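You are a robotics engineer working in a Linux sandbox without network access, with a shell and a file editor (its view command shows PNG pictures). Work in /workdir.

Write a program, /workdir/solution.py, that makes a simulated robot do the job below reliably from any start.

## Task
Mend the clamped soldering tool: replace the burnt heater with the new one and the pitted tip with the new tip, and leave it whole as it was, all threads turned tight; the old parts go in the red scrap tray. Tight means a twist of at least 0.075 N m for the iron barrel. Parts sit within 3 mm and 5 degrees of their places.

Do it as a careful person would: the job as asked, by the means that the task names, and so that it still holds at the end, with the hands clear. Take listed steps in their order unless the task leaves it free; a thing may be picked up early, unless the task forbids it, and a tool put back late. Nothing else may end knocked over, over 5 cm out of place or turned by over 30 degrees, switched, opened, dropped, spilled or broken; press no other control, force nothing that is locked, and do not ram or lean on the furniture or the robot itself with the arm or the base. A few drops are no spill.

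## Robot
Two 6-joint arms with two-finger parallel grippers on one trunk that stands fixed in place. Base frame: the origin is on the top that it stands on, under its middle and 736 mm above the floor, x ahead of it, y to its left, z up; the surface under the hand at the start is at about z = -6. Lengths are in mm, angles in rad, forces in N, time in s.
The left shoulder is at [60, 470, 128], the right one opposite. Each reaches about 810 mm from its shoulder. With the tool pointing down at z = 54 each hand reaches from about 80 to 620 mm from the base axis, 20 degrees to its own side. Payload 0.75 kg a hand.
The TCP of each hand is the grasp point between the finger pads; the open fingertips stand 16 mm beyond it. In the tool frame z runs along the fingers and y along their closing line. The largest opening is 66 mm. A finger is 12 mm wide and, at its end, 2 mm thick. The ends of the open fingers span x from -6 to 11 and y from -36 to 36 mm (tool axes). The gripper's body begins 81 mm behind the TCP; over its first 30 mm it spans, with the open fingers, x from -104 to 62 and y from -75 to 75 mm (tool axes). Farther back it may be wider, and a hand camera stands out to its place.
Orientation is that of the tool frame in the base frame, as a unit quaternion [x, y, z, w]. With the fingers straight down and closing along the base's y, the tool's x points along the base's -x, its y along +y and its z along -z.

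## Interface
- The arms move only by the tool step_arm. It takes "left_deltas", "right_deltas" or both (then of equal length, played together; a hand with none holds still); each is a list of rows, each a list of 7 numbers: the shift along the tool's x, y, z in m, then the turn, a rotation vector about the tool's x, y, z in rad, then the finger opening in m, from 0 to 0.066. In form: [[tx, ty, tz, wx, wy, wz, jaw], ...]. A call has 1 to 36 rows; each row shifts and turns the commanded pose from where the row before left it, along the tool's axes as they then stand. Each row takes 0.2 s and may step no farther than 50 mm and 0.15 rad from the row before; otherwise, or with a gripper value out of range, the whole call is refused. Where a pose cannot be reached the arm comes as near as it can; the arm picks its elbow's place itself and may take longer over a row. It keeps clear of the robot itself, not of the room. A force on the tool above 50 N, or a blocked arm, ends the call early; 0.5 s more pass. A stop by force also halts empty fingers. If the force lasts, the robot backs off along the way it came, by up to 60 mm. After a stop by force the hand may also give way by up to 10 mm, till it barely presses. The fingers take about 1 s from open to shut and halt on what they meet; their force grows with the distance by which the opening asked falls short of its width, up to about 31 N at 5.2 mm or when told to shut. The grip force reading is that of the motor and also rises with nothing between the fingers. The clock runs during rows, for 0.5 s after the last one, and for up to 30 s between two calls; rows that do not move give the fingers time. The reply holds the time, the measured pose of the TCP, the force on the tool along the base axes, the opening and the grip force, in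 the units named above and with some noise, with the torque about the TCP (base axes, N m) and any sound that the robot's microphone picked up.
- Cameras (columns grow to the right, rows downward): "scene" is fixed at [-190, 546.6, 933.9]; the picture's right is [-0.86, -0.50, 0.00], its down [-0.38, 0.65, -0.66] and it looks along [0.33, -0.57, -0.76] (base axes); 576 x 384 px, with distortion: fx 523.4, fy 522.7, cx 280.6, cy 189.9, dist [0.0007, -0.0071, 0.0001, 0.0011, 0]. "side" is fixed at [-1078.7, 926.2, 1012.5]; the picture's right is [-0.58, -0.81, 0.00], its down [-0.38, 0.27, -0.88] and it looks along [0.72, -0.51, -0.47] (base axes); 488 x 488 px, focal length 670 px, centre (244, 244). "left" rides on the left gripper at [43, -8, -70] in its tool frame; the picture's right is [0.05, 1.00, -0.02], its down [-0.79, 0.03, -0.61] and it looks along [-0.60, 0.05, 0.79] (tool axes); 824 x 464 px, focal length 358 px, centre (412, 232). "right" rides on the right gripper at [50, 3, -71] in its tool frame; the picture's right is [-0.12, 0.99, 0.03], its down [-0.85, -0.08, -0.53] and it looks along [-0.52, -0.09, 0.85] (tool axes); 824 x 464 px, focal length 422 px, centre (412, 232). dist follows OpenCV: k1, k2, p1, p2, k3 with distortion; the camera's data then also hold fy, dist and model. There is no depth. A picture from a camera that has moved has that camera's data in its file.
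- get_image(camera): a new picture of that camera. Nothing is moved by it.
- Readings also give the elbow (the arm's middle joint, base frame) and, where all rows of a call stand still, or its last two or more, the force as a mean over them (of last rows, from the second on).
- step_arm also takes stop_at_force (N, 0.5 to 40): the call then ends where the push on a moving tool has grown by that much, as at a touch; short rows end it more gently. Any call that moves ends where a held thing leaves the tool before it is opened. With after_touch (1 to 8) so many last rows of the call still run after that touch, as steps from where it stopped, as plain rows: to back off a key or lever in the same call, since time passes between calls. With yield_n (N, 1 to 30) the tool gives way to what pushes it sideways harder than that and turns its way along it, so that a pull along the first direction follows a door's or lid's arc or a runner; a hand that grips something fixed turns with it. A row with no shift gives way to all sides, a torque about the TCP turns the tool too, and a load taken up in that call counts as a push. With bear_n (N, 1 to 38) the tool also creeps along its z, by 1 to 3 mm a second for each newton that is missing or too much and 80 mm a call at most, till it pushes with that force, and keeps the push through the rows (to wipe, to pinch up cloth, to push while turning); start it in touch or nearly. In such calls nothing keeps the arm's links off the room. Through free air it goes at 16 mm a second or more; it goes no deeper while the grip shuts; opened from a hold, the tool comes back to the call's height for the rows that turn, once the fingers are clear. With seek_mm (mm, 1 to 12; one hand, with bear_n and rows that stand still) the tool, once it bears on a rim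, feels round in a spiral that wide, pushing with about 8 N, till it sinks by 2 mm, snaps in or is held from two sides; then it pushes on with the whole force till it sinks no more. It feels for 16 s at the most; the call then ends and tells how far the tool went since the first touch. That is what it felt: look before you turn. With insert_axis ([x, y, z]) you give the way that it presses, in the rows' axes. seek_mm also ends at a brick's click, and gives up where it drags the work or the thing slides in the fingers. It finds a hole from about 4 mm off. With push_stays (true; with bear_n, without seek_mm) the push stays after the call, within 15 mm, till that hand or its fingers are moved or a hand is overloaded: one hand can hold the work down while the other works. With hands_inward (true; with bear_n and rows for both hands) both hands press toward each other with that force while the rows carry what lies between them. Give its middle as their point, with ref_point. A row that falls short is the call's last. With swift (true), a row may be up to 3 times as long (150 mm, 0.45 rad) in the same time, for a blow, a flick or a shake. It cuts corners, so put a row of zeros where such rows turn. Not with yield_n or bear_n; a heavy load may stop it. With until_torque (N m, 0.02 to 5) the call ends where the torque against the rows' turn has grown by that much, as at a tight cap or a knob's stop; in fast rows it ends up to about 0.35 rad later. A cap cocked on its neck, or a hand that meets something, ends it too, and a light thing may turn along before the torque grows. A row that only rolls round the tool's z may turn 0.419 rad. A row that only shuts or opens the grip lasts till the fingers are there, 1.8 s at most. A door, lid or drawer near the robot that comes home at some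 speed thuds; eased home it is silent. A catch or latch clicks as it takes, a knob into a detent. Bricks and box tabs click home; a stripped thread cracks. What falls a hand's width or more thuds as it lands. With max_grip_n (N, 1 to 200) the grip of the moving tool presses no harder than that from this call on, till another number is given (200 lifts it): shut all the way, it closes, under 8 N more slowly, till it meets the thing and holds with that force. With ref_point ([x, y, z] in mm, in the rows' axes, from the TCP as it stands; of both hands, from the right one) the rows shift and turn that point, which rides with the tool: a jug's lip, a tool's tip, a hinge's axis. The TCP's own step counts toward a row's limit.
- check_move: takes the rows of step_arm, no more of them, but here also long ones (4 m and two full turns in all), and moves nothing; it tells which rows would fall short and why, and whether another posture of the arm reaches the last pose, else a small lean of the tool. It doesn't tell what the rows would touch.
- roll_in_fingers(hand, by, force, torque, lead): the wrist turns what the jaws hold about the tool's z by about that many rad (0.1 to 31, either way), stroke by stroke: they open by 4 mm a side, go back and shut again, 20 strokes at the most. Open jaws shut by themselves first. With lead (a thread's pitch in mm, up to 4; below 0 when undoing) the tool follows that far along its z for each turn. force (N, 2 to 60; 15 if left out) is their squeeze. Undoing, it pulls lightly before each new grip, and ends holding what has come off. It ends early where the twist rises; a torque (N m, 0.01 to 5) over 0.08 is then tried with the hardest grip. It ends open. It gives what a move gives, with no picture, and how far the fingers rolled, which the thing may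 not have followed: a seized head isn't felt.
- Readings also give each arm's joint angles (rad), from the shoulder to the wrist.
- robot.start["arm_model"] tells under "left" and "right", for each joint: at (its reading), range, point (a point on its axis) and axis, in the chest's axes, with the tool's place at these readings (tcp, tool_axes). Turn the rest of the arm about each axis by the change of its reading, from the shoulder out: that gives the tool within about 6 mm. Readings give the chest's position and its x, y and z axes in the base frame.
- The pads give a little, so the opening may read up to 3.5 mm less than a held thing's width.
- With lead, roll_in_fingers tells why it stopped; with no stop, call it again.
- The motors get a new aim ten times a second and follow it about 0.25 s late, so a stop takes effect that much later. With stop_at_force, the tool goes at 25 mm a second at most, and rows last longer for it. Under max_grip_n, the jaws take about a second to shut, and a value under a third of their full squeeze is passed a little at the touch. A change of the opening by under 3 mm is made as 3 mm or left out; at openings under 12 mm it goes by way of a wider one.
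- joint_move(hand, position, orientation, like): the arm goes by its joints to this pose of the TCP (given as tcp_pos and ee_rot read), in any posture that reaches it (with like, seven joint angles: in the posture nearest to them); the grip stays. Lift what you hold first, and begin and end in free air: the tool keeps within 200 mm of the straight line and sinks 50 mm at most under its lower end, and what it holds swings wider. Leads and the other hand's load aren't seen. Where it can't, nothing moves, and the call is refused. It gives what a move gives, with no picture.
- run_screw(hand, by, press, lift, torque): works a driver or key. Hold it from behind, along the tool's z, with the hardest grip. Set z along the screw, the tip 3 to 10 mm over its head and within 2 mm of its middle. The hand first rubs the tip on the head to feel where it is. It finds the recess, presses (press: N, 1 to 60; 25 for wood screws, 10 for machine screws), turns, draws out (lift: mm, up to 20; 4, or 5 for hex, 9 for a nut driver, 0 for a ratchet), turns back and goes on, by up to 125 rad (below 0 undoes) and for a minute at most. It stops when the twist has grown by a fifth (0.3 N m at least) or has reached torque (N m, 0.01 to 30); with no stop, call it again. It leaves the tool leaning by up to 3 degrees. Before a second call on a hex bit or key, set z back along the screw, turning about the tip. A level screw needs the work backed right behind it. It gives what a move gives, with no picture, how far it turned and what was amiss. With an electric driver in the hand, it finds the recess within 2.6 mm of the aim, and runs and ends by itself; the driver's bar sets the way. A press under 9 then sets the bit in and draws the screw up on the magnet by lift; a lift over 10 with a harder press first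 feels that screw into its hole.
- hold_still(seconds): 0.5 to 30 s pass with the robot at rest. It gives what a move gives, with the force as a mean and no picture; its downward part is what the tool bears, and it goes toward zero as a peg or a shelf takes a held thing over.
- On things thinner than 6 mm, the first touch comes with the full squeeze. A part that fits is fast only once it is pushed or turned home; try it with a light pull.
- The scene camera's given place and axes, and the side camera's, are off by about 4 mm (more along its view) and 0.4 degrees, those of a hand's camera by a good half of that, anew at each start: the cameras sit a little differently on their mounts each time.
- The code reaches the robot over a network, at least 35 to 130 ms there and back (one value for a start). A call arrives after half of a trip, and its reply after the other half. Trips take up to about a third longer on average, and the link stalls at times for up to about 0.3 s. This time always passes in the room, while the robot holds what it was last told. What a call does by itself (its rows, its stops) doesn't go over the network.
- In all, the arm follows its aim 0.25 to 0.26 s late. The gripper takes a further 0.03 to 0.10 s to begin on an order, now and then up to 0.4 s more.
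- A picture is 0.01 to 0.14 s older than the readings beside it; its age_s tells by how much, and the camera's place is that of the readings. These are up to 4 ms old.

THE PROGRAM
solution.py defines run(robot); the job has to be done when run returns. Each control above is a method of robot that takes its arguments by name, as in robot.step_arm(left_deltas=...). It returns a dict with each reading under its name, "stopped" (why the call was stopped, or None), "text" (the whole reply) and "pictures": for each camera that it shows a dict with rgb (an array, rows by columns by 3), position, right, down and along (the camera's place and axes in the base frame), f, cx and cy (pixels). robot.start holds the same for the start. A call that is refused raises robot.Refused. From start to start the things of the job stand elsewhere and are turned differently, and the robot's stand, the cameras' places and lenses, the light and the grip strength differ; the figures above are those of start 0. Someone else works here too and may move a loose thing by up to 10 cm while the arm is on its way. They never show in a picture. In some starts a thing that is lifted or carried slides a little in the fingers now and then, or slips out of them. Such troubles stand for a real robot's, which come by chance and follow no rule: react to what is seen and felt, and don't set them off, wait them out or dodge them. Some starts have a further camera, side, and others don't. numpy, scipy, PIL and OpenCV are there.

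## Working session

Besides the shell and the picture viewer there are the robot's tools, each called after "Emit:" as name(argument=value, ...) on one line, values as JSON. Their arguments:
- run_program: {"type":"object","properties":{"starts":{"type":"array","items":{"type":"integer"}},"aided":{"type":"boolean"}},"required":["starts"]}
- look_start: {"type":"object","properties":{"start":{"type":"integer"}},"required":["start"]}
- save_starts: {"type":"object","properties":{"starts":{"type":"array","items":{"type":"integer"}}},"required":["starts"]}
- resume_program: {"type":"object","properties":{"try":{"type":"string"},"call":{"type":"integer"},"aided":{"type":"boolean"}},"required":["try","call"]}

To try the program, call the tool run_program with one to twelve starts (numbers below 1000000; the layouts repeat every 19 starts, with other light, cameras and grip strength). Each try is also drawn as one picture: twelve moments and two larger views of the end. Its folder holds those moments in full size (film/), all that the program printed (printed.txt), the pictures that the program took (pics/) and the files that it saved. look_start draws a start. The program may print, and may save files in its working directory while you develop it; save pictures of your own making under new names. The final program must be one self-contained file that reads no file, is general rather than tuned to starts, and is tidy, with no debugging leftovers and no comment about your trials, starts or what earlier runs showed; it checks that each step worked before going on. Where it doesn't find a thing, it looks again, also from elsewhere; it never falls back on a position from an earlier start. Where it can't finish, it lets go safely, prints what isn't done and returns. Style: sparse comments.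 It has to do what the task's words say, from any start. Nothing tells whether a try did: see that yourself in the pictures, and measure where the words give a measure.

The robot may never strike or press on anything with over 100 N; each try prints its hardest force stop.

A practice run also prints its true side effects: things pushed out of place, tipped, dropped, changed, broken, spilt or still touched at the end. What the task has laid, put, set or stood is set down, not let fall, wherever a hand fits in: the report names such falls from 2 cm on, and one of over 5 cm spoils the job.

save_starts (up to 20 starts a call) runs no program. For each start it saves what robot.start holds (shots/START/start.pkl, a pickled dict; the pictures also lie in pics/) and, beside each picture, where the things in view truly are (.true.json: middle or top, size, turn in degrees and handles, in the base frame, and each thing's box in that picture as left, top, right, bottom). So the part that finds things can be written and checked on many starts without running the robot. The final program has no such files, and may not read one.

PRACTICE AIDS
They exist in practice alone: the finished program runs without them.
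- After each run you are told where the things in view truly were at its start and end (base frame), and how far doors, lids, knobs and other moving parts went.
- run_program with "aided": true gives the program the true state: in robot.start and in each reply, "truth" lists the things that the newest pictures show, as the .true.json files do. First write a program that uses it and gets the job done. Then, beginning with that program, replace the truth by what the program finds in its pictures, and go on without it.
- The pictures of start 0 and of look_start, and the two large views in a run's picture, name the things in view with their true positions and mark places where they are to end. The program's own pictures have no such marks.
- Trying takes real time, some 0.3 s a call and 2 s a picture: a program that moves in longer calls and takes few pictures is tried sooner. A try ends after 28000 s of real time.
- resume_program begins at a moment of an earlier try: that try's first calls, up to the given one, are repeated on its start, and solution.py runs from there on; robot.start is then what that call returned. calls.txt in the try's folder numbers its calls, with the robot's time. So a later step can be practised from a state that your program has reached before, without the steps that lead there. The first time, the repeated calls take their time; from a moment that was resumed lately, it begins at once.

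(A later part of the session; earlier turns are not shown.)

```bash
cd /workdir/dev; ls -la . src; wc -l src/*; cat src/a_head.py src/b_view.py
```

```text
.:
total 217720
drwxr-xr-x 3 agent agent      4096 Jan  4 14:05 .
drwxr-xr-x 8 agent agent      4096 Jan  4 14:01 ..
-rw-r--r-- 1 agent agent       450 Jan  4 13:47 an1.py
-rwxr-xr-x 1 agent agent       167 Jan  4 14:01 build.sh
-rw-r--r-- 1 agent agent       302 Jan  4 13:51 cam.py
-rw-r--r-- 1 agent agent      4307 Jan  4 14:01 common.py
-rw-r--r-- 1 agent agent      2074 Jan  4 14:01 devlib.py
-rw-r--r-- 1 agent agent      3572 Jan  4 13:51 lib0.py
-rw-r--r-- 1 agent agent       916 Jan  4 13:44 list.py
-rw-r--r-- 1 agent agent       623 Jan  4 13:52 logm.py
-rw-r--r-- 1 agent agent   1698065 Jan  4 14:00 m0.png
-rw-r--r-- 1 agent agent    476275 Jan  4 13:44 m1.png
-rw-r--r-- 1 agent agent    325103 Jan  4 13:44 m2.png
-rw-r--r-- 1 agent agent       676 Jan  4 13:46 mont.py
-rw-r--r-- 1 agent agent       889 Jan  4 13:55 rect.py
-rw-r--r-- 1 agent agent       565 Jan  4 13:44 side.py
drwxr-xr-x 2 agent agent      4096 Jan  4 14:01 src
-rw-r--r-- 1 agent agent       442 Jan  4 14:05 sv.py
-rw-r--r-- 1 agent agent       362 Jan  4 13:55 t1.py
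-rw-r--r-- 1 agent agent       495 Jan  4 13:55 t2.py
-rw-r--r-- 1 agent agent      3315 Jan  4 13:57 t3.py
-rw-r--r-- 1 agent agent 110165191 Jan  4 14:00 t4.pkl
-rw-r--r-- 1 agent agent      1240 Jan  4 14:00 t4.py
-rw-r--r-- 1 agent agent 110165225 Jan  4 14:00 t5.pkl
-rw-r--r-- 1 agent agent       447 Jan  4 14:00 t5.py
-rw-r--r-- 1 agent agent      1245 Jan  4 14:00 t6.py
-rw-r--r-- 1 agent agent       877 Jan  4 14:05 t7.py
-rw-r--r-- 1 agent agent      2611 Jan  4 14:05 x1.py

src:
total 52
drwxr-xr-x 2 agent agent  4096 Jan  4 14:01 .
drwxr-xr-x 3 agent agent  4096 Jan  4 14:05 ..
-rw-r--r-- 1 agent agent  1287 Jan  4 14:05 a_head.py
-rw-r--r-- 1 agent agent  7119 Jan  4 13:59 b_view.py
-rw-r--r-- 1 agent agent  8425 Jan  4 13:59 c_solid.py
-rw-r--r-- 1 agent agent   365 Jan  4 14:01 d_parts.py
-rw-r--r-- 1 agent agent  3739 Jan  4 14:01 e_world.py
-rw-r--r-- 1 agent agent 10009 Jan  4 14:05 f_arm.py
   56 src/a_head.py
  132 src/b_view.py
  170 src/c_solid.py
    7 src/d_parts.py
   91 src/e_world.py
  196 src/f_arm.py
  652 total
"""Mend a clamped soldering iron: new heater, new tip, barrel tight, old parts in the scrap tray."""
import itertools

import cv2
import numpy as np
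from scipy.spatial.transform import Rotation

UP = np.array([0.0, 0.0, 1.0])


class Trouble(Exception):
    """A step that could not be done."""


def unit(v):
    v = np.asarray(v, float)
    return v / np.maximum(np.linalg.norm(v, axis=-1, keepdims=True), 1e-12)


def norm(v):
    return float(np.linalg.norm(v))


def level(v):
    return np.array([v[0], v[1], 0.0])


def heading(angle):
    return np.array([np.cos(angle), np.sin(angle), 0.0])


def bearing(v):
    return float(np.arctan2(v[1], v[0]))


def turn(vector):
    return cv2.Rodrigues(np.asarray(vector, float))[0]


def turn_vector(matrix):
    return Rotation.from_matrix(matrix).as_rotvec()


def swing(a, b):
    """The least rotation that takes direction a to direction b."""
    c = np.cross(a, b)
    return turn(unit(c) * np.arctan2(norm(c), a @ b))


def lean(azimuth, tilt, roll=0.0):
    """Tool axes for fingers that point down, leaning by tilt toward azimuth."""
    z = np.sin(tilt) * heading(azimuth) - np.cos(tilt) * UP
    x = -np.cos(tilt) * heading(azimuth) - np.sin(tilt) * UP
    return np.column_stack([x, np.cross(z, x), z]) @ turn(roll * UP)


class View:
    """A picture with its camera; hidden marks the pixels that the own fingers cover."""

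    def __init__(self, picture, place=None, axes=None):
        self.rgb = np.ascontiguousarray(picture["rgb"])
        self.smooth = cv2.GaussianBlur(self.rgb.astype(np.float32), (0, 0), 0.6)
        self.focal = np.array([picture["f"], picture.get("fy", picture["f"])], float)
        self.centre = np.array([picture["cx"], picture["cy"]], float) - 0.5
        self.dist = np.array(picture["dist"], float) if "dist" in picture else None
        self.place = np.array(picture["position"], float) if place is None else place
        self.axes = unit([picture[k] for k in ("right", "down", "along")]) if axes is None else axes
        self.hidden = np.zeros(self.rgb.shape[:2], np.uint8)
        self._edges = None

    def project(self, points):
        local = (points - self.place) @ self.axes.T
        xy = local[..., :2] / np.maximum(local[..., 2:], 1.0)
        if self.dist is not None:
            k1, k2, p1, p2, k3 = self.dist
            x, y = xy[..., 0], xy[..., 1]
            r2 = np.minimum(x * x + y * y, 1.5)
            gain = 1 + r2 * (k1 + r2 * (k2 + r2 * k3))
            xy = np.stack([x * gain + 2 * p1 * x * y + p2 * (r2 + 2 * x * x),
                           y * gain + 2 * p2 * x * y + p1 * (r2 + 2 * y * y)], -1)
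        return xy * self.focal + self.centre

    def ray(self, uv):
        xy = (np.asarray(uv, float) - self.centre) / self.focal
        if self.dist is not None:
            xy = cv2.undistortPoints(xy.reshape(-1, 1, 2), np.eye(3), self.dist).reshape(xy.shape)
        return unit(xy @ self.axes[:2] + self.axes[2])

    def on_level(self, uv, height):
        ray = self.ray(uv)
        return self.place + ray * (height - self.place[2]) / np.minimum(ray[..., 2:], -1e-3)

    def lookup(self, image, uv, outside=0):
        u, v = np.moveaxis(np.round(np.clip(uv, -9, 9999)).astype(int), -1, 0)
        rows, columns = image.shape[:2]
        values = image[np.clip(v, 0, rows - 1), np.clip(u, 0, columns - 1)]
        inside = (u >= 2) & (v >= 2) & (u < columns - 2) & (v < rows - 2)
        return np.where(inside[..., None] if image.ndim == 3 else inside, values, outside)

    def shows(self, uv):
        return self.lookup(self.hidden, uv, 1) == 0

    def trace(self, points, tangents):
        """Pixels of outline points, and the outline's normals there."""
        uv = self.project(points)
        along = unit(self.project(points + 0.05 * tangents) - uv)
        return uv, along[:, ::-1] * (1, -1)

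    def nearest_edges(self, uv, normals, reach):
        """Offset along each normal to the likeliest edge, and that edge's clearness (0 to 1)."""
        steps = np.arange(-np.ceil(4 * reach) - 4, np.ceil(4 * reach) + 5) / 2
        along = normals[:, ::-1] * (1, -1)
        grid = (uv[None, :, None] + normals[None, :, None] * steps[:, None]
                + along[None, :, None] * np.array([-1.5, 0, 1.5])[:, None, None, None])
        grid = grid.reshape(-1, len(steps), 2).astype(np.float32)
        strips = cv2.remap(self.smooth, grid, None, cv2.INTER_CUBIC, borderMode=cv2.BORDER_REPLICATE)
        strips = strips.reshape(3, len(uv), len(steps), 3)
        mean = strips.mean(0)
        across = np.linalg.norm(mean[:, 2:] - mean[:, :-2], axis=2)
        askew = np.linalg.norm(strips[2] - strips[0], axis=2)[:, 2:-2] / 3
        before, at, after = across[:, :-2], across[:, 1:-1], across[:, 2:]
        shift = steps[2:-2] + 0.25 * np.clip((after - before) / np.maximum(2 * at - before - after, 1e-6), -1, 1)
        strength = np.maximum(at - 2 * askew, 0) ** 2 * ((at >= before) & (at > after))
        clear = strength / (strength + (2.0 + 0.03 * mean[:, 2:-2].mean(2)) ** 2)
        best = np.argmax(clear * strength ** 0.1 * np.exp(-0.5 * (shift / reach) ** 2), 1)
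        rows = np.arange(len(uv))
        return shift[rows, best], clear[rows, best]

    def edge_maps(self):
        """Half-size maps of how clear an edge is, for eight directions of its normal."""
        if self._edges is None:
            image = cv2.GaussianBlur(self.smooth, (0, 0), 0.7)
            gx, gy = cv2.Sobel(image, -1, 1, 0, scale=0.125), cv2.Sobel(image, -1, 0, 1, scale=0.125)
            xx, xy, yy = (gx * gx).sum(2), (gx * gy).sum(2), (gy * gy).sum(2)
            floor = (1.5 + 0.025 * image.mean(2)) ** 2
            self._edges = []
            for angle in np.arange(8) * np.pi / 8:
                c, s = float(np.cos(angle)), float(np.sin(angle))
                across = np.maximum(c * c * xx + 2 * c * s * xy + s * s * yy, 0)
                strength = np.maximum(np.sqrt(across) - 1.5 * np.sqrt(np.maximum(xx + yy - across, 0)), 0) ** 2
                clear = strength / (strength + floor)
                clear[self.hidden > 0] = 0.2
                self._edges.append(cv2.blur(clear, (3, 3))[::2, ::2])
        return self._edges

    def slide(self, uv, normals, span):
        """How well an outline meets edges at each shift up to span pixels, in steps of two."""
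        half = int(span / 2) + 1
        maps = self.edge_maps()
        rows, columns = maps[0].shape
        bins = np.round(np.arctan2(normals[:, 1], normals[:, 0]) * 8 / np.pi).astype(int) % 8
        total = np.zeros((2 * half + 1, 2 * half + 1), np.float32)
        for (u, v), k in zip(np.round(np.clip(uv, -9999, 9999) / 2).astype(int) - half, bins):
            u0, u1 = max(u, 0), min(u + 2 * half + 1, columns)
            v0, v1 = max(v, 0), min(v + 2 * half + 1, rows)
            if u0 < u1 and v0 < v1:
                total[v0 - v:v1 - v, u0 - u:u1 - u] += maps[k][v0:v1, u0:u1] - 0.2
        return total / max(len(uv), 1) + 0.2, 2 * np.arange(-half, half + 1)


def fit_edges(views, outline, x, spread, reaches=(3.0, 2.0, 1.4, 1.0, 0.8)):
    """Fit the parameters x (expected: zero, within spread) of an outline to the edges in the views.

    outline(view, x) gives pixels, normals and visibility. Returns x, its covariance and the
    share of the visible outline that lies on edges.
    """
    x, spread = np.array(x, float), np.asarray(spread, float)
    for reach in reaches:
        info, pull = np.diag(spread ** -2), -x / spread ** 2
        hits = count = 0
        for view in views:
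            uv, normals, seen = outline(view, x)
            seen = seen & view.shows(uv)
            if not seen.any():
                continue
            uv, normals = uv[seen], normals[seen]
            slopes = np.column_stack([((outline(view, x + step, False)[0][seen] - uv) * normals).sum(1) / step.max()
                                      for step in np.diag(spread * 1e-3)])
            offsets, clear = view.nearest_edges(uv, normals, reach)
            weights = clear / (1 + (offsets / (0.7 * reach)) ** 2) ** 2 / max(reach, 0.8) ** 2
            info += slopes.T @ (slopes * weights[:, None])
            pull += slopes.T @ (weights * offsets)
            hits += (clear * np.exp(-0.5 * offsets ** 2)).sum()
            count += len(uv)
        x = x + np.linalg.solve(info, pull)
    return x, np.linalg.inv(info), hits / (count + 5)
```

```bash
cd /workdir/dev; cat src/c_solid.py src/d_parts.py src/e_world.py
```

```text
class Solid:
    """A round part. Its profile lists (radius, height, sharp rim?) from below, in mm at size 1."""

    def __init__(self, profile, low=-np.inf, high=np.inf, pitch=1.0):
        self.profile = profile
        self.radii, self.heights = np.array(profile, float).T[:2]
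        sides, rims = [], []
        for (r0, h0, _), (r1, h1, _) in zip(profile, profile[1:]):
            count = int((h1 - h0) / pitch)
            for t in (np.arange(1, count) / max(count, 1)):
                sides += [(r0 + t * (r1 - r0), h0 + t * (h1 - h0), (r1 - r0) / (h1 - h0), s) for s in (-1, 1)]
        for r, h, sharp in profile:
            count = 2 * max(int(np.pi * r / pitch * 1.3), 1)
            rims += [(r, h, 2 * np.pi * i / count) for i in range(count) if sharp]
        self.sides = np.array([s for s in sides if low <= s[1] <= high]).reshape(-1, 4)
        self.rims = np.array([s for s in rims if low <= s[1] <= high]).reshape(-1, 3)
        self.middle = float(self.sides[:, 1].mean())

    def between(self, low, high):
        return Solid(self.profile, low, high)

    def contour(self, eye, foot, axis, size):
        """Points and tangents of the outline as seen from eye, and which of them exist."""
        height = (eye - foot) @ axis
        out = eye - foot - height * axis
        front = unit(out)
        side = np.cross(axis, front)
        r, h, slope, sign = self.sides.T
        cosine = (r * size + slope * (height - h * size)) / max(norm(out), 1e-6)
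        angles = np.r_[sign * np.arccos(np.clip(cosine, -1, 1)), self.rims[:, 2]][:, None]
        spokes = np.cos(angles) * front + np.sin(angles) * side
        r, h = np.r_[r, self.rims[:, 0]][:, None], np.r_[h, self.rims[:, 1]][:, None]
        points = foot + size * (r * spokes + h * axis)
        tangents = np.cos(angles) * side - np.sin(angles) * front
        tangents[:len(slope)] = unit(axis + slope[:, None] * spokes[:len(slope)])
        valid = np.abs((unit(points - eye) * tangents).sum(1)) < 0.96
        valid[:len(slope)] = np.abs(cosine) < 0.95
        return points, tangents, valid

    def covers(self, eye, points, foot, axis, size, margin=-0.15):
        """Which points the solid hides from eye."""
        steps = np.geomspace(0.5, 70, 28)[:, None, None]
        local = (points + unit(eye - points) * steps - foot) / size
        h = local @ axis
        r = np.sqrt(np.maximum((local ** 2).sum(-1) - h ** 2, 0))
        return (r < np.interp(h, self.heights, self.radii, -9, -9) + margin).any(0)


class Sighting:
    """Where a solid was seen: its foot and axis, and how well it matched (0 to 1)."""

    def __init__(self, solid, foot, axis, size, match=0.0):
        self.solid, self.foot, self.axis, self.size, self.match = solid, foot, axis, size, match

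    def at(self, height):
        return self.foot + self.axis * height * self.size

    def moved(self, x, basis):
        """Shifted by x[:3] and tipped about its middle by x[3:5]."""
        axis = unit(self.axis + x[3:5] @ basis)
        middle = self.at(self.solid.middle) + x[:3]
        return Sighting(self.solid, middle - axis * self.solid.middle * self.size, axis, self.size)

    def outline(self, view, screens=None):
        pose = (self.foot, self.axis, self.size)
        points, tangents, seen = self.solid.contour(view.place, *pose)
        if screens is not None:
            seen &= ~self.solid.covers(view.place, points, *pose)
            for other in screens:
                seen &= ~other.solid.covers(view.place, points, other.foot, other.axis, other.size, 0.3)
        return (*view.trace(points, tangents), seen)


def locate(view, guess, shift, tilt, screens=(), depth=None, tries=5):
    """Find a solid in a view, about shift mm (depth mm along the view) and tilt rad from a guess."""
    middle = guess.at(guess.solid.middle)
    distance = norm(middle - view.place)
    sight = unit(middle - view.place)
    across = unit(np.cross(sight, guess.axis))
    basis = np.array([across, np.cross(guess.axis, across)])
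    frame = np.array([across, np.cross(across, sight), sight])
    spread = np.array([shift, shift, depth or shift, tilt, tilt])

    def posed(x):
        return guess.moved(np.r_[x[:3] @ frame, x[3:]], basis)

    def outline(view, x, full=True):
        return posed(x).outline(view, screens if full else None)

    per_mm = view.focal[0] / distance
    half_length = max(np.ptp(guess.solid.sides[:, 1]) * per_mm / 2, 10.0)
    to_pixels = (view.project(middle + frame[:2]) - view.project(middle)).T
    if abs(np.linalg.det(to_pixels)) < 1e-3 or not view.shows(outline(view, np.zeros(5))[0]).any():
        return Sighting(guess.solid, guess.foot, guess.axis, guess.size)

    def ladder(limit, step):
        return step * np.arange(-round(limit / step), round(limit / step) + 1)

    candidates = []
    for lean_by in ladder(2.2 * tilt, 3 / half_length):
        for deeper in ladder(2.2 * spread[2], 5 * distance / half_length):
            x = np.array([0, 0, deeper, lean_by, 0.0])
            uv, normals, seen = outline(view, x)
            scores, steps = view.slide(uv[seen], normals[seen], 2.6 * shift * per_mm)
            moves = np.stack(np.meshgrid(steps, steps), -1) @ np.linalg.inv(to_pixels).T * (1 + deeper / distance)
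            scores = scores - 0.006 * ((moves ** 2).sum(-1) / shift ** 2 + ((x / spread) ** 2).sum())
            peaks = np.argwhere(scores >= cv2.dilate(scores, np.ones((5, 5))))
            for i, j in sorted(peaks, key=lambda p: -scores[p[0], p[1]])[:3]:
                candidates.append((scores[i, j], np.r_[moves[i, j], x[2:]]))
    best = None
    for _, x in sorted(candidates, key=lambda c: -c[0])[:tries]:
        x, _, match = fit_edges([view], outline, x, spread)
        merit = match - 0.008 * ((x / spread) ** 2).sum()
        if best is None or merit > best[0]:
            best = merit, x, match
    found = posed(best[1])
    found.match = best[2]
    return found


def raised(profile, by):
    return [(r, h + by, sharp) for r, h, sharp in profile]


def finger_outline(opening):
    """Points and tangents, in the tool frame, along the edges of both fingers."""
    points, tangents = [], []
    for a, b, count in (((8.3, -0.14, 15.3), (-1.5, -0.14, 15.4), 10),
                        ((-1.5, -0.14, 15.3), (-21.6, 5.47, -40), 30),
                        ((8.3, 2.0, 15.3), (15.4, 17.37, -20), 24)):
        for side in (-1, 1):
            start, end = (np.array([a, b]) + (0, opening / 2, 0)) * (1, side, 1)
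            points.append(start + np.linspace(0.12, 0.88, count)[:, None] * (end - start))
            tangents.append(np.tile(unit(end - start), (count, 1)))
    return np.vstack(points), np.vstack(tangents)


def fit_mount(pictures, openings, place, axes):
    """Correct a hand camera's place and axes (tool frame) by where it sees its own fingers."""
    views = {View(picture, place, axes): finger_outline(opening) for picture, opening in zip(pictures, openings)}

    def outline(view, x, full=True):
        points, tangents = views[view]
        spin = turn(x[3:])
        return (*view.trace((points - x[:3] - place) @ spin + place, tangents @ spin), np.ones(len(points), bool))

    fits = []
    for view in views:
        for deeper in (-5, -2.5, 0, 2.5, 5):
            x = np.r_[axes[2] * deeper, 0, 0, 0]
            scores, steps = view.slide(*outline(view, x)[:2], 40)
            i, j = np.unravel_index(scores.argmax(), scores.shape)
            x[:3] -= (axes[0] * steps[j] + axes[1] * steps[i]) * 85 / view.focal[0]
            fits.append(fit_edges(views, outline, x, [2.5] * 3 + [0.004] * 3, (8, 5, 3, 2, 1.4, 1, 1)))
    x, _, match = max(fits, key=lambda fit: fit[2])
    return place + x[:3], axes @ turn(x[3:]).T, match


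def finger_mask(view, position, axes, opening):
    """Mark the pixels that the fingers of a hand at this pose cover."""
    blade = [(9, -0.6, 16), (9, 2.6, 16), (-2.2, -0.6, 16), (-2.2, 2.6, 16), (-29, 7, -60), (-29, 36, -60),
             (24.5, 7, -60), (24.5, 36, -60)]
    loop = [(x, y, z) for x, z in ((15, -22), (33, -40), (36, -52), (33, -62)) for y in (5, 38)]
    for side in (-1, 1):
        for corners in (blade, loop):
            points = position + ((np.array(corners) + (0, opening / 2, 0)) * (1, side, 1)) @ axes.T
            hull = cv2.convexHull(np.clip(view.project(points), -9999, 9999).astype(np.int32))
            cv2.fillConvexPoly(view.hidden, hull, 1)


GRIP = [(11.25, -44, 0), (11.25, -23, 0), (10.06, -22.9, 0), (10.27, -12.7, 0), (12.92, -5.7, 0), (12.92, 0, 1)]
BARREL = [(12.81, 0, 1), (12.81, 23.35, 0), (11.19, 28.0, 1), (5.3, 28.0, 1), (5.3, 76.5, 0), (4.06, 79, 1)]
POINT = [(2.81, 79, 1), (2.71, 81.5, 0), (0.44, 94.4, 1)]
WHOLE = Solid(GRIP + [(12.81, 0, 0)] + BARREL[1:] + POINT)
SHOULDER_HEIGHT = 150.0


class World:
    """A Kalman filter over the arms' reading errors, the parts' size and the things' places."""

    def __init__(self):
        self.x, self.cov, self.slots = np.zeros(0), np.zeros((0, 0)), {}

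    def put(self, name, value, spread):
        value = np.atleast_1d(value)
        if name not in self.slots:
            self.slots[name] = slice(len(self.x), len(self.x) + len(value))
            self.x, self.cov = np.r_[self.x, value], np.pad(self.cov, (0, len(value)))
        slot = self.slots[name]
        self.x[slot], self.cov[slot], self.cov[:, slot] = value, 0, 0
        self.blur(name, spread)

    def blur(self, name, spread):
        slot = self.slots[name]
        self.cov[slot, slot] += np.eye(slot.stop - slot.start) * np.square(spread)

    def __getitem__(self, name):
        return self.x[self.slots[name]].copy()

    @property
    def size(self):
        return float(self["size"][0])

    def slopes(self, function):
        x, columns = self.x, []
        value = function()
        for step in np.eye(len(x)) * 1e-5:
            self.x = x + step
            columns.append((function() - value) / 1e-5)
        self.x = x
        return value, np.column_stack(columns)

    def spread(self, function):
        slopes = self.slopes(function)[1]
        return np.sqrt(np.diag(slopes @ self.cov @ slopes.T))

    def learn(self, misfit, noise):
        """Move the estimates so that misfit() comes within its noise of zero."""
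        prior = self.x
        for _ in range(3):
            value, slopes = self.slopes(misfit)
            gain = self.cov @ slopes.T @ np.linalg.inv(slopes @ self.cov @ slopes.T + np.diag(np.square(noise)))
            self.x = prior - gain @ (value + slopes @ (prior - self.x))
        self.cov = self.cov - gain @ slopes @ self.cov
        self.cov = (self.cov + self.cov.T) / 2


class Chain:
    """The six turning joints of an arm."""

    JOINTS = [0, 1, 3, 4, 5, 6]

    def __init__(self, model, chest):
        self.at, self.limits, self.points, axes = (np.array(model[k], float)[self.JOINTS]
                                                   for k in ("at", "range", "point", "axis"))
        self.axes, self.points, self.tcp = unit(axes), self.points + chest, np.array(model["tcp"]) + chest
        self.tool = Rotation.from_matrix(np.array(model["tool_axes"]).T).as_matrix()

    def links(self, q):
        spin, shift, points, axes = np.eye(3), np.zeros(3), [], []
        for point, axis, angle in zip(self.points, self.axes, q - self.at):
            points.append(spin @ point + shift)
            axes.append(spin @ axis)
            spin = spin @ turn(axis * angle)
            shift = points[-1] - spin @ point
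        return spin @ self.tcp + shift, spin @ self.tool, np.array(points), np.array(axes)

    def pose(self, q):
        return self.links(q)[:2]

    def jacobian(self, q, point=np.zeros(3)):
        position, tool, points, axes = self.links(q)
        return np.vstack([np.cross(axes, position + tool @ point - points).T, axes.T])

    def solve(self, position, tool, q):
        """Joint angles near q for a pose, and by how many mm they miss it."""
        weights = np.repeat([1.0, 200.0], 3)
        for _ in range(40):
            now, axes, points, spins = self.links(q)
            error = np.r_[position - now, cv2.Rodrigues(tool @ axes.T)[0][:, 0]] * weights
            if norm(error) < 0.01:
                break
            jacobian = np.vstack([np.cross(spins, now - points).T, spins.T]) * weights[:, None]
            step = np.linalg.solve(jacobian.T @ jacobian + 4 * np.eye(6), jacobian.T @ error)
            q = np.clip(q + step * min(1.0, 0.4 / np.abs(step).max()), *self.limits.T)
        return q, norm(error)
```

```bash
cd /workdir/dev; cat src/f_arm.py; cat devlib.py build.sh x1.py
```

```text
class Arm:
    """One arm, steered by its joints so that their friction can be made up for."""

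    FRICTION = np.array([0.0028, 0.0175, 0.0062, 0.0035, 0.0065, 0.003])
    JUMP = np.array([0.0015, 0.006, 0.004, 0.004, 0.0045, 0.004])

    def __init__(self, robot, name, world):
        self.robot, self.name, self.world = robot, name, world
        start = robot.start
        self.chain = Chain(start["arm_model"][name], np.array(start["chest position"]))
        self.base = level(self.chain.points[0])
        world.put(name + " joints", np.zeros(6), np.radians([1.0, 0.8, 0.8, 2.5, 1.8, 2.5]))
        world.put(name + " shift", [0, 0, -2.0], 2.5)
        self.read(start)
        self.aim, self.aimed = self.chain.pose(self.q), self.q
        self.jaw = 66.0
        self.slack, self.friction, self.way = np.zeros(6), self.FRICTION.copy(), np.zeros(6)
        camera = View(start["pictures"][name])
        position, tool = self.aim
        self.told_mount = self.mount = (camera.place - position) @ tool, camera.axes @ tool

    def read(self, reply):
        self.reply = reply
        self.opening = reply[self.name + "_opening"]
        self.wrench = np.r_[reply[self.name + "_ft_force"], reply[self.name + "_ft_torque"]]
        self.q = self.chain.solve(np.array(reply[self.name + "_tcp_pos"]),
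                                  Rotation.from_quat(reply[self.name + "_ee_rot"]).as_matrix(),
                                  np.array(reply[self.name + "_joint angles"])[Chain.JOINTS])[0]

    def pose(self, q=None):
        """Where the tool truly is, as far as is known."""
        position, tool = self.chain.pose((self.q if q is None else q) + self.world[self.name + " joints"])
        return position + self.world[self.name + " shift"], tool

    def solve(self, position, tool, q=None):
        offsets = self.world[self.name + " joints"]
        q, miss = self.chain.solve(position - self.world[self.name + " shift"], tool,
                                   (self.q if q is None else q) + offsets)
        return q - offsets, miss

    def call(self, method, **options):
        before = self.q
        self.read(getattr(self.robot, method)(**options))
        travel = np.abs(self.q - before)
        self.world.blur(self.name + " joints", np.minimum(travel, 0.002) + 0.004 * travel)
        self.world.blur(self.name + " shift", 0.1 + min(2.5 * norm(travel), 1.5))
        return self.reply["stopped"]

    def command(self, aims, rest=1, **options):
        """Send the motors through these joint angles, one row each."""
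        rows, poses = [], []
        position, tool = self.aim
        for q in aims:
            goal, axes = self.chain.pose(q)
            shift, spin = goal - position, turn_vector(tool.T @ axes)
            parts = int(max(norm(shift) / 49, norm(spin) / 0.148)) + 1
            for _ in range(parts):
                rows.append([*(shift @ tool / 1000 / parts), *(spin / parts), self.jaw / 1000])
                tool = tool @ turn(spin / parts)
            position = goal
        rows += [[0.0] * 6 + [self.jaw / 1000]] * rest
        if len(aims):
            self.aim, self.aimed = (position, axes), aims[-1]
        for i in range(0, len(rows), 36):
            if self.call("step_arm", **{self.name + "_deltas": np.array(rows[i:i + 36]).tolist()}, **options):
                self.resync()
                break
        return self.reply["stopped"]

    def resync(self):
        self.aim, self.aimed, self.slack, self.way = self.chain.pose(self.q), self.q, np.zeros(6), np.zeros(6)

    def follow(self, path, learn=True, **options):
        """Go through joint angles, with each aim ahead of its joint by that joint's friction."""
        way, last, aims = np.zeros(6), self.q, []
        turned = self.q.copy()
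        for q in path:
            now = np.where(np.abs(q - last) > 2e-4, np.sign(q - last), way)
            turned = np.where(now != way, last, turned)
            way, last = now, np.where(np.abs(q - last) > 2e-4, q, last)
            aims.append(q + self.slack + way * self.friction)
        stopped = self.command(aims, **options)
        if learn and not stopped:
            moved = (self.q - turned) * way > 0.002
            short = (path[-1] - self.q) * moved
            reversed_ = moved & (way == -self.way)
            self.friction = np.clip(self.friction + 0.25 * short * way * reversed_,
                                    0.4 * self.FRICTION, 2.5 * self.FRICTION)
            self.slack += short * np.where(reversed_, 0.35, 0.6)
            self.way = np.where(moved, way, self.way)
        return stopped

    def line(self, position, tool, pace):
        start, axes = self.pose()
        spin = turn_vector(tool @ axes.T)
        count = int(max(norm(position - start), 200 * norm(spin)) / pace) + 1
        path = [self.q]
        for t in np.arange(1, count + 1) / count:
            path.append(self.solve(start + t * (position - start), turn(t * spin) @ axes, path[-1])[0])
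        return path[1:]

    def move(self, position, tool, pace=25.0, **options):
        return self.follow(self.line(position, tool, pace), **options)

    def settle(self, position, tool, within=(0.8, 1.5, 0.015), point=np.zeros(3), tries=8):
        """Nudge single joints until a point of the tool is within (sideways, upward, turned) of its goal."""
        weights = 1 / np.array([within[0], within[0], within[1], within[2], within[2], 3 * within[2]])
        urge = np.zeros(6)
        for attempt in range(tries + 1):
            now, axes = self.pose()
            error = weights * np.r_[position - now - axes @ point, turn_vector(tool @ axes.T)]
            if norm(error) < 1 or attempt == tries:
                note("settle", self.name, attempt, error / weights * [1, 1, 1, 57, 57, 57])  # dev
                return norm(error) < 1
            jacobian = self.chain.jacobian(self.q, point) * weights[:, None]
            choices = []
            for used in itertools.product((False, True), repeat=6):
                used, step = np.array(used), np.zeros(6)
                if used.any():
                    step[used] = np.linalg.lstsq(jacobian[:, used], error, rcond=None)[0]
                    jump = np.sign(step) * np.maximum(np.abs(step), self.JUMP)
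                    scatter = jacobian[:, used] * 0.5 * self.JUMP[used]
                    choices.append((norm(error - jacobian @ jump) ** 2 + norm(scatter) ** 2, step))
            step = min(choices, key=lambda choice: choice[0])[1]
            way, before = np.sign(step), self.q
            urge = np.where(urge * way > 0, urge, 0)
            self.command([before + step + self.slack + way * self.friction + urge])
            moved = (self.q - before) * way > 0.0012
            self.slack += np.where(moved, 0.4 * (before + step + urge - self.q), 0)
            urge = np.where(moved, 0, 1.3 * urge + 0.5 * way * self.JUMP)

    def roll(self, angle, pace=0.4, **options):
        """Turn about the tool's z by the last joint alone."""
        count = int(abs(angle) / pace) + 1
        self.aim = self.aim[0], self.aim[1] @ turn(UP * angle)
        self.aimed = self.aimed + np.eye(6)[5] * angle * np.sign(self.chain.axes[5] @ self.chain.tool[:, 2])
        rows = [[0.0] * 5 + [float(angle / count), self.jaw / 1000]] * count
        if self.call("step_arm", **{self.name + "_deltas": rows}, **options):
            self.resync()
        return self.reply["stopped"]

    def grip(self, jaw, **options):
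        self.jaw = float(jaw)
        self.command([], rest=2, **options)

    def look(self):
        picture = self.robot.get_image(camera=self.name)["pictures"][self.name]
        view = View(picture)
        tool = Rotation.from_matrix(view.axes.T @ self.told_mount[1]).as_matrix()
        self.q = self.chain.solve(view.place - tool @ self.told_mount[0], tool, self.q)[0]
        view.place, view.axes = self.camera()
        finger_mask(view, *self.pose(), self.opening)
        return view

    def camera(self):
        position, tool = self.pose()
        return position + tool @ self.mount[0], self.mount[1] @ tool.T

    def calibrate(self):
        pictures, openings = [], []
        for jaw in (30, 66):
            self.grip(jaw)
            pictures.append(self.robot.get_image(camera=self.name)["pictures"][self.name])
            openings.append(self.opening)
        *self.mount, match = fit_mount(pictures, openings, *self.told_mount)
        return match

    def sight(self, name, solid, view=None, least=0.45):
        """Find an upright solid that stands at the named place, and learn from where it shows."""
        world, view = self.world, view or self.look()

        def in_camera():
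            place, axes = self.camera()
            return np.r_[axes @ (world[name] + UP * solid.middle * world.size - place) / world.size, axes @ UP]

        spread = world.spread(in_camera)
        seen = locate(view, Sighting(solid, world[name], UP, world.size),
                      1.2 * spread[:3].max() + 1.5, 1.2 * spread[3:].max() + 0.01)
        note("sight", self.name, name, round(seen.match, 2), seen.at(solid.middle) - world[name] - UP * solid.middle * world.size, np.degrees(seen.axis[:2]), spread[:3], world.size, view=view, seen=[seen])  # dev
        if seen.match < least:
            return None
        middle, axis = view.axes @ (seen.at(solid.middle) - view.place) / seen.size, view.axes @ seen.axis
        across = unit(np.cross(middle, axis))
        frame = np.array([across, np.cross(across, unit(middle)), unit(middle)])

        def misfit():
            now = in_camera()
            return np.r_[frame @ (now[:3] - middle), np.array([across, np.cross(axis, across)]) @ (now[3:] - axis)]

        slender = norm(middle) / np.ptp(solid.sides[:, 1])
        world.learn(misfit, [0.1 + 0.001 * norm(middle), 0.2 + 0.002 * norm(middle), 0.005 * norm(middle) * slender,
                             0.002 * slender, 0.015 * slender])
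        view.place, view.axes = self.camera()
        return seen


import pickle as _pk, time as _time, os as _os
np.set_printoptions(precision=2, suppress=True, linewidth=220)
_DEV = {'n': 0, 'calls': 0, 't': 0.0, 'on': False}
def note(*a, view=None, seen=()):
    if not _DEV['on']: return
    tag = ''
    if view is not None:
        _DEV['n'] += 1; tag = ' [v%d]' % _DEV['n']; _os.makedirs('v', exist_ok=True)
        d = {k: v for k, v in view.__dict__.items() if k not in ('smooth', '_edges', 'rgb', 'hidden')}
        d['rgb'] = cv2.imencode('.png', view.rgb)[1]; d['hidden'] = cv2.imencode('.png', view.hidden)[1]
        _pk.dump((d, [(s.solid.__dict__, s.foot, s.axis, s.size, s.match) for s in seen if s is not None], [str(x) for x in a]), open('v/%d.pkl' % _DEV['n'], 'wb'))
    with open('log.txt', 'a') as f:
        print('#%d %.0fs' % (_DEV['calls'], _DEV['t']), *[round(float(x), 3) if isinstance(x, (float, np.floating)) else x for x in a], tag, file=f)
class Spy:
    def __init__(s, robot):
        s._r = robot; s.start = robot.start; s.Refused = robot.Refused; s.truth = {}; s.arms = {}; _DEV['on'] = True; s._take(robot.start)
    def _take(s, o):
        for t in o.get('truth') or []:
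            if 'centre' in t: s.truth[t['name']] = t
    def __getattr__(s, k):
        def f(**kw):
            o = getattr(s._r, k)(**kw); _DEV['calls'] += 1; _DEV['t'] = o.get('time_s', _DEV['t']); s._take(o)
            extra = [l for l in o['text'].split('\n') if not l.startswith(('left_', 'right_', 'chest', 'time_s', 'taken', 'left joints allow', 'right joints allow', 'every row'))]
            if extra or o['stopped']: note('  >>', k, o['stopped'], extra)
            if k != 'get_image':
                with open('calls.pkl', 'ab') as fh:
                    _pk.dump((_DEV['calls'], k, kw, {a: b for a, b in o.items() if a not in ('pictures', 'truth')}, {n: a.aimed for n, a in s.arms.items()}), fh)
            return o
        return f
    def tell(s, *names):
        note('truth', *[(n, t['centre'], t.get('tilt'), t.get('yaw'), t.get('foot_top_z')) for n, t in s.truth.items() if any(m in n for m in names)])


#!/bin/bash
# build.sh main.py : dev build
cd /workdir/dev; cat src/a_head.py devlib.py $(ls src/[b-y]_*.py) $1 > ../solution.py; python3 -m py_compile ../solution.py
def run(robot):
    robot = Spy(robot); W = World()
    L, R = Arm(robot, 'left', W), Arm(robot, 'right', W); robot.arms = {'left': L, 'right': R}
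    b = robot.truth['iron barrel']
    W.put('size', 0.95, 0.06); W.put('iron', np.array([*b['centre'][:2], b['foot_top_z'][0]]), 4)
    for a in (L, R):
        az = bearing(W['iron'] - a.base)
        a.move(a.base + heading(az) * 300 + UP * 330, lean(az, 0.4))
    for a in (L, R):
        az = bearing(W['iron'] - a.base)
        note('mount', a.calibrate(), a.mount[0] - a.told_mount[0])
        a.sight('iron', WHOLE)
    a = min((L, R), key=lambda a: norm(W['iron'] - a.base)); o = L if a is R else R
    az = bearing(W['iron'] - a.base)
    for da, back, h, tilt in ((-0.6, 50, 105, 0.5), (0.6, 50, 105, 0.5), (0, 25, 70, 0.45), (0,10,110,0.1), (0, 0, 90, 0), (0,0,50,0)):
        p = W['iron'] - heading(az + da) * back + UP * h
        a.move(p, lean(az + da, tilt)); note('err', a.pose()[0] - p)
        a.sight('iron', WHOLE)
    note(W['iron'], W.size, np.degrees(W[a.name + ' joints']), W[a.name + ' shift']); robot.tell('barrel')
    azo = bearing(W['iron'] - o.base)
    o.move(W['iron'] - heading(azo) * 150 + UP * 40, lean(azo, 0.7)); o.sight('iron', WHOLE)
    T = lean(az, 0); p = W['iron'] + UP * 29
    a.move(p, T, 8); note('err', a.pose()[0] - p); a.settle(p, T); note('err', a.pose()[0] - p)
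    a.sight('iron', WHOLE); a.settle(p, T); note('err', a.pose()[0] - p)
    a.grip(0); note('open', a.opening, a.wrench, a.pose()[0] - p)
    o.sight('iron', WHOLE); a.sight('iron', WHOLE)

    a.grip(40); a.roll(1.5)
    for i in range(14):
        a.grip(0); st = a.roll(-3.0); note('stroke', i, a.opening, a.wrench, a.pose()[0] - p)
        if st: return
        z = a.pose()[0][2]; aimed = a.aimed
        a.move(a.pose()[0] + UP * 7, a.pose()[1], 3, learn=False); note('tug', a.pose()[0][2] - z, a.wrench)
        o.sight('iron', Solid(GRIP)); robot.tell('barrel')
        if a.pose()[0][2] - z > 5: break
        a.command([aimed]); a.grip(40); a.roll(3.0); a.settle(p, T @ turn(UP * 1.5), (1.2, 3, 0.02))
    else: return
    p, T = a.pose()
    if a.move(p + UP * 35, T, 4): return
    o.sight('iron', Solid(GRIP)); robot.tell('barrel', 'tip', 'heater')
    if a.move(p + UP * 98, T, 5): return
    o.sight('iron', Solid(GRIP)); robot.tell('barrel', 'tip', 'heater')
    a.sight('iron', Solid(GRIP), least=2)
    a.move(a.base + heading(az) * 250 + UP * 300, T)
    for back, h, tilt in ((40, 40, 0.9), (20, 70, 0.5), (30, 20, 0.7)):
        o.move(W['iron'] - heading(azo) * back + UP * h, lean(azo, tilt)); o.sight('iron', Solid(GRIP))
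```

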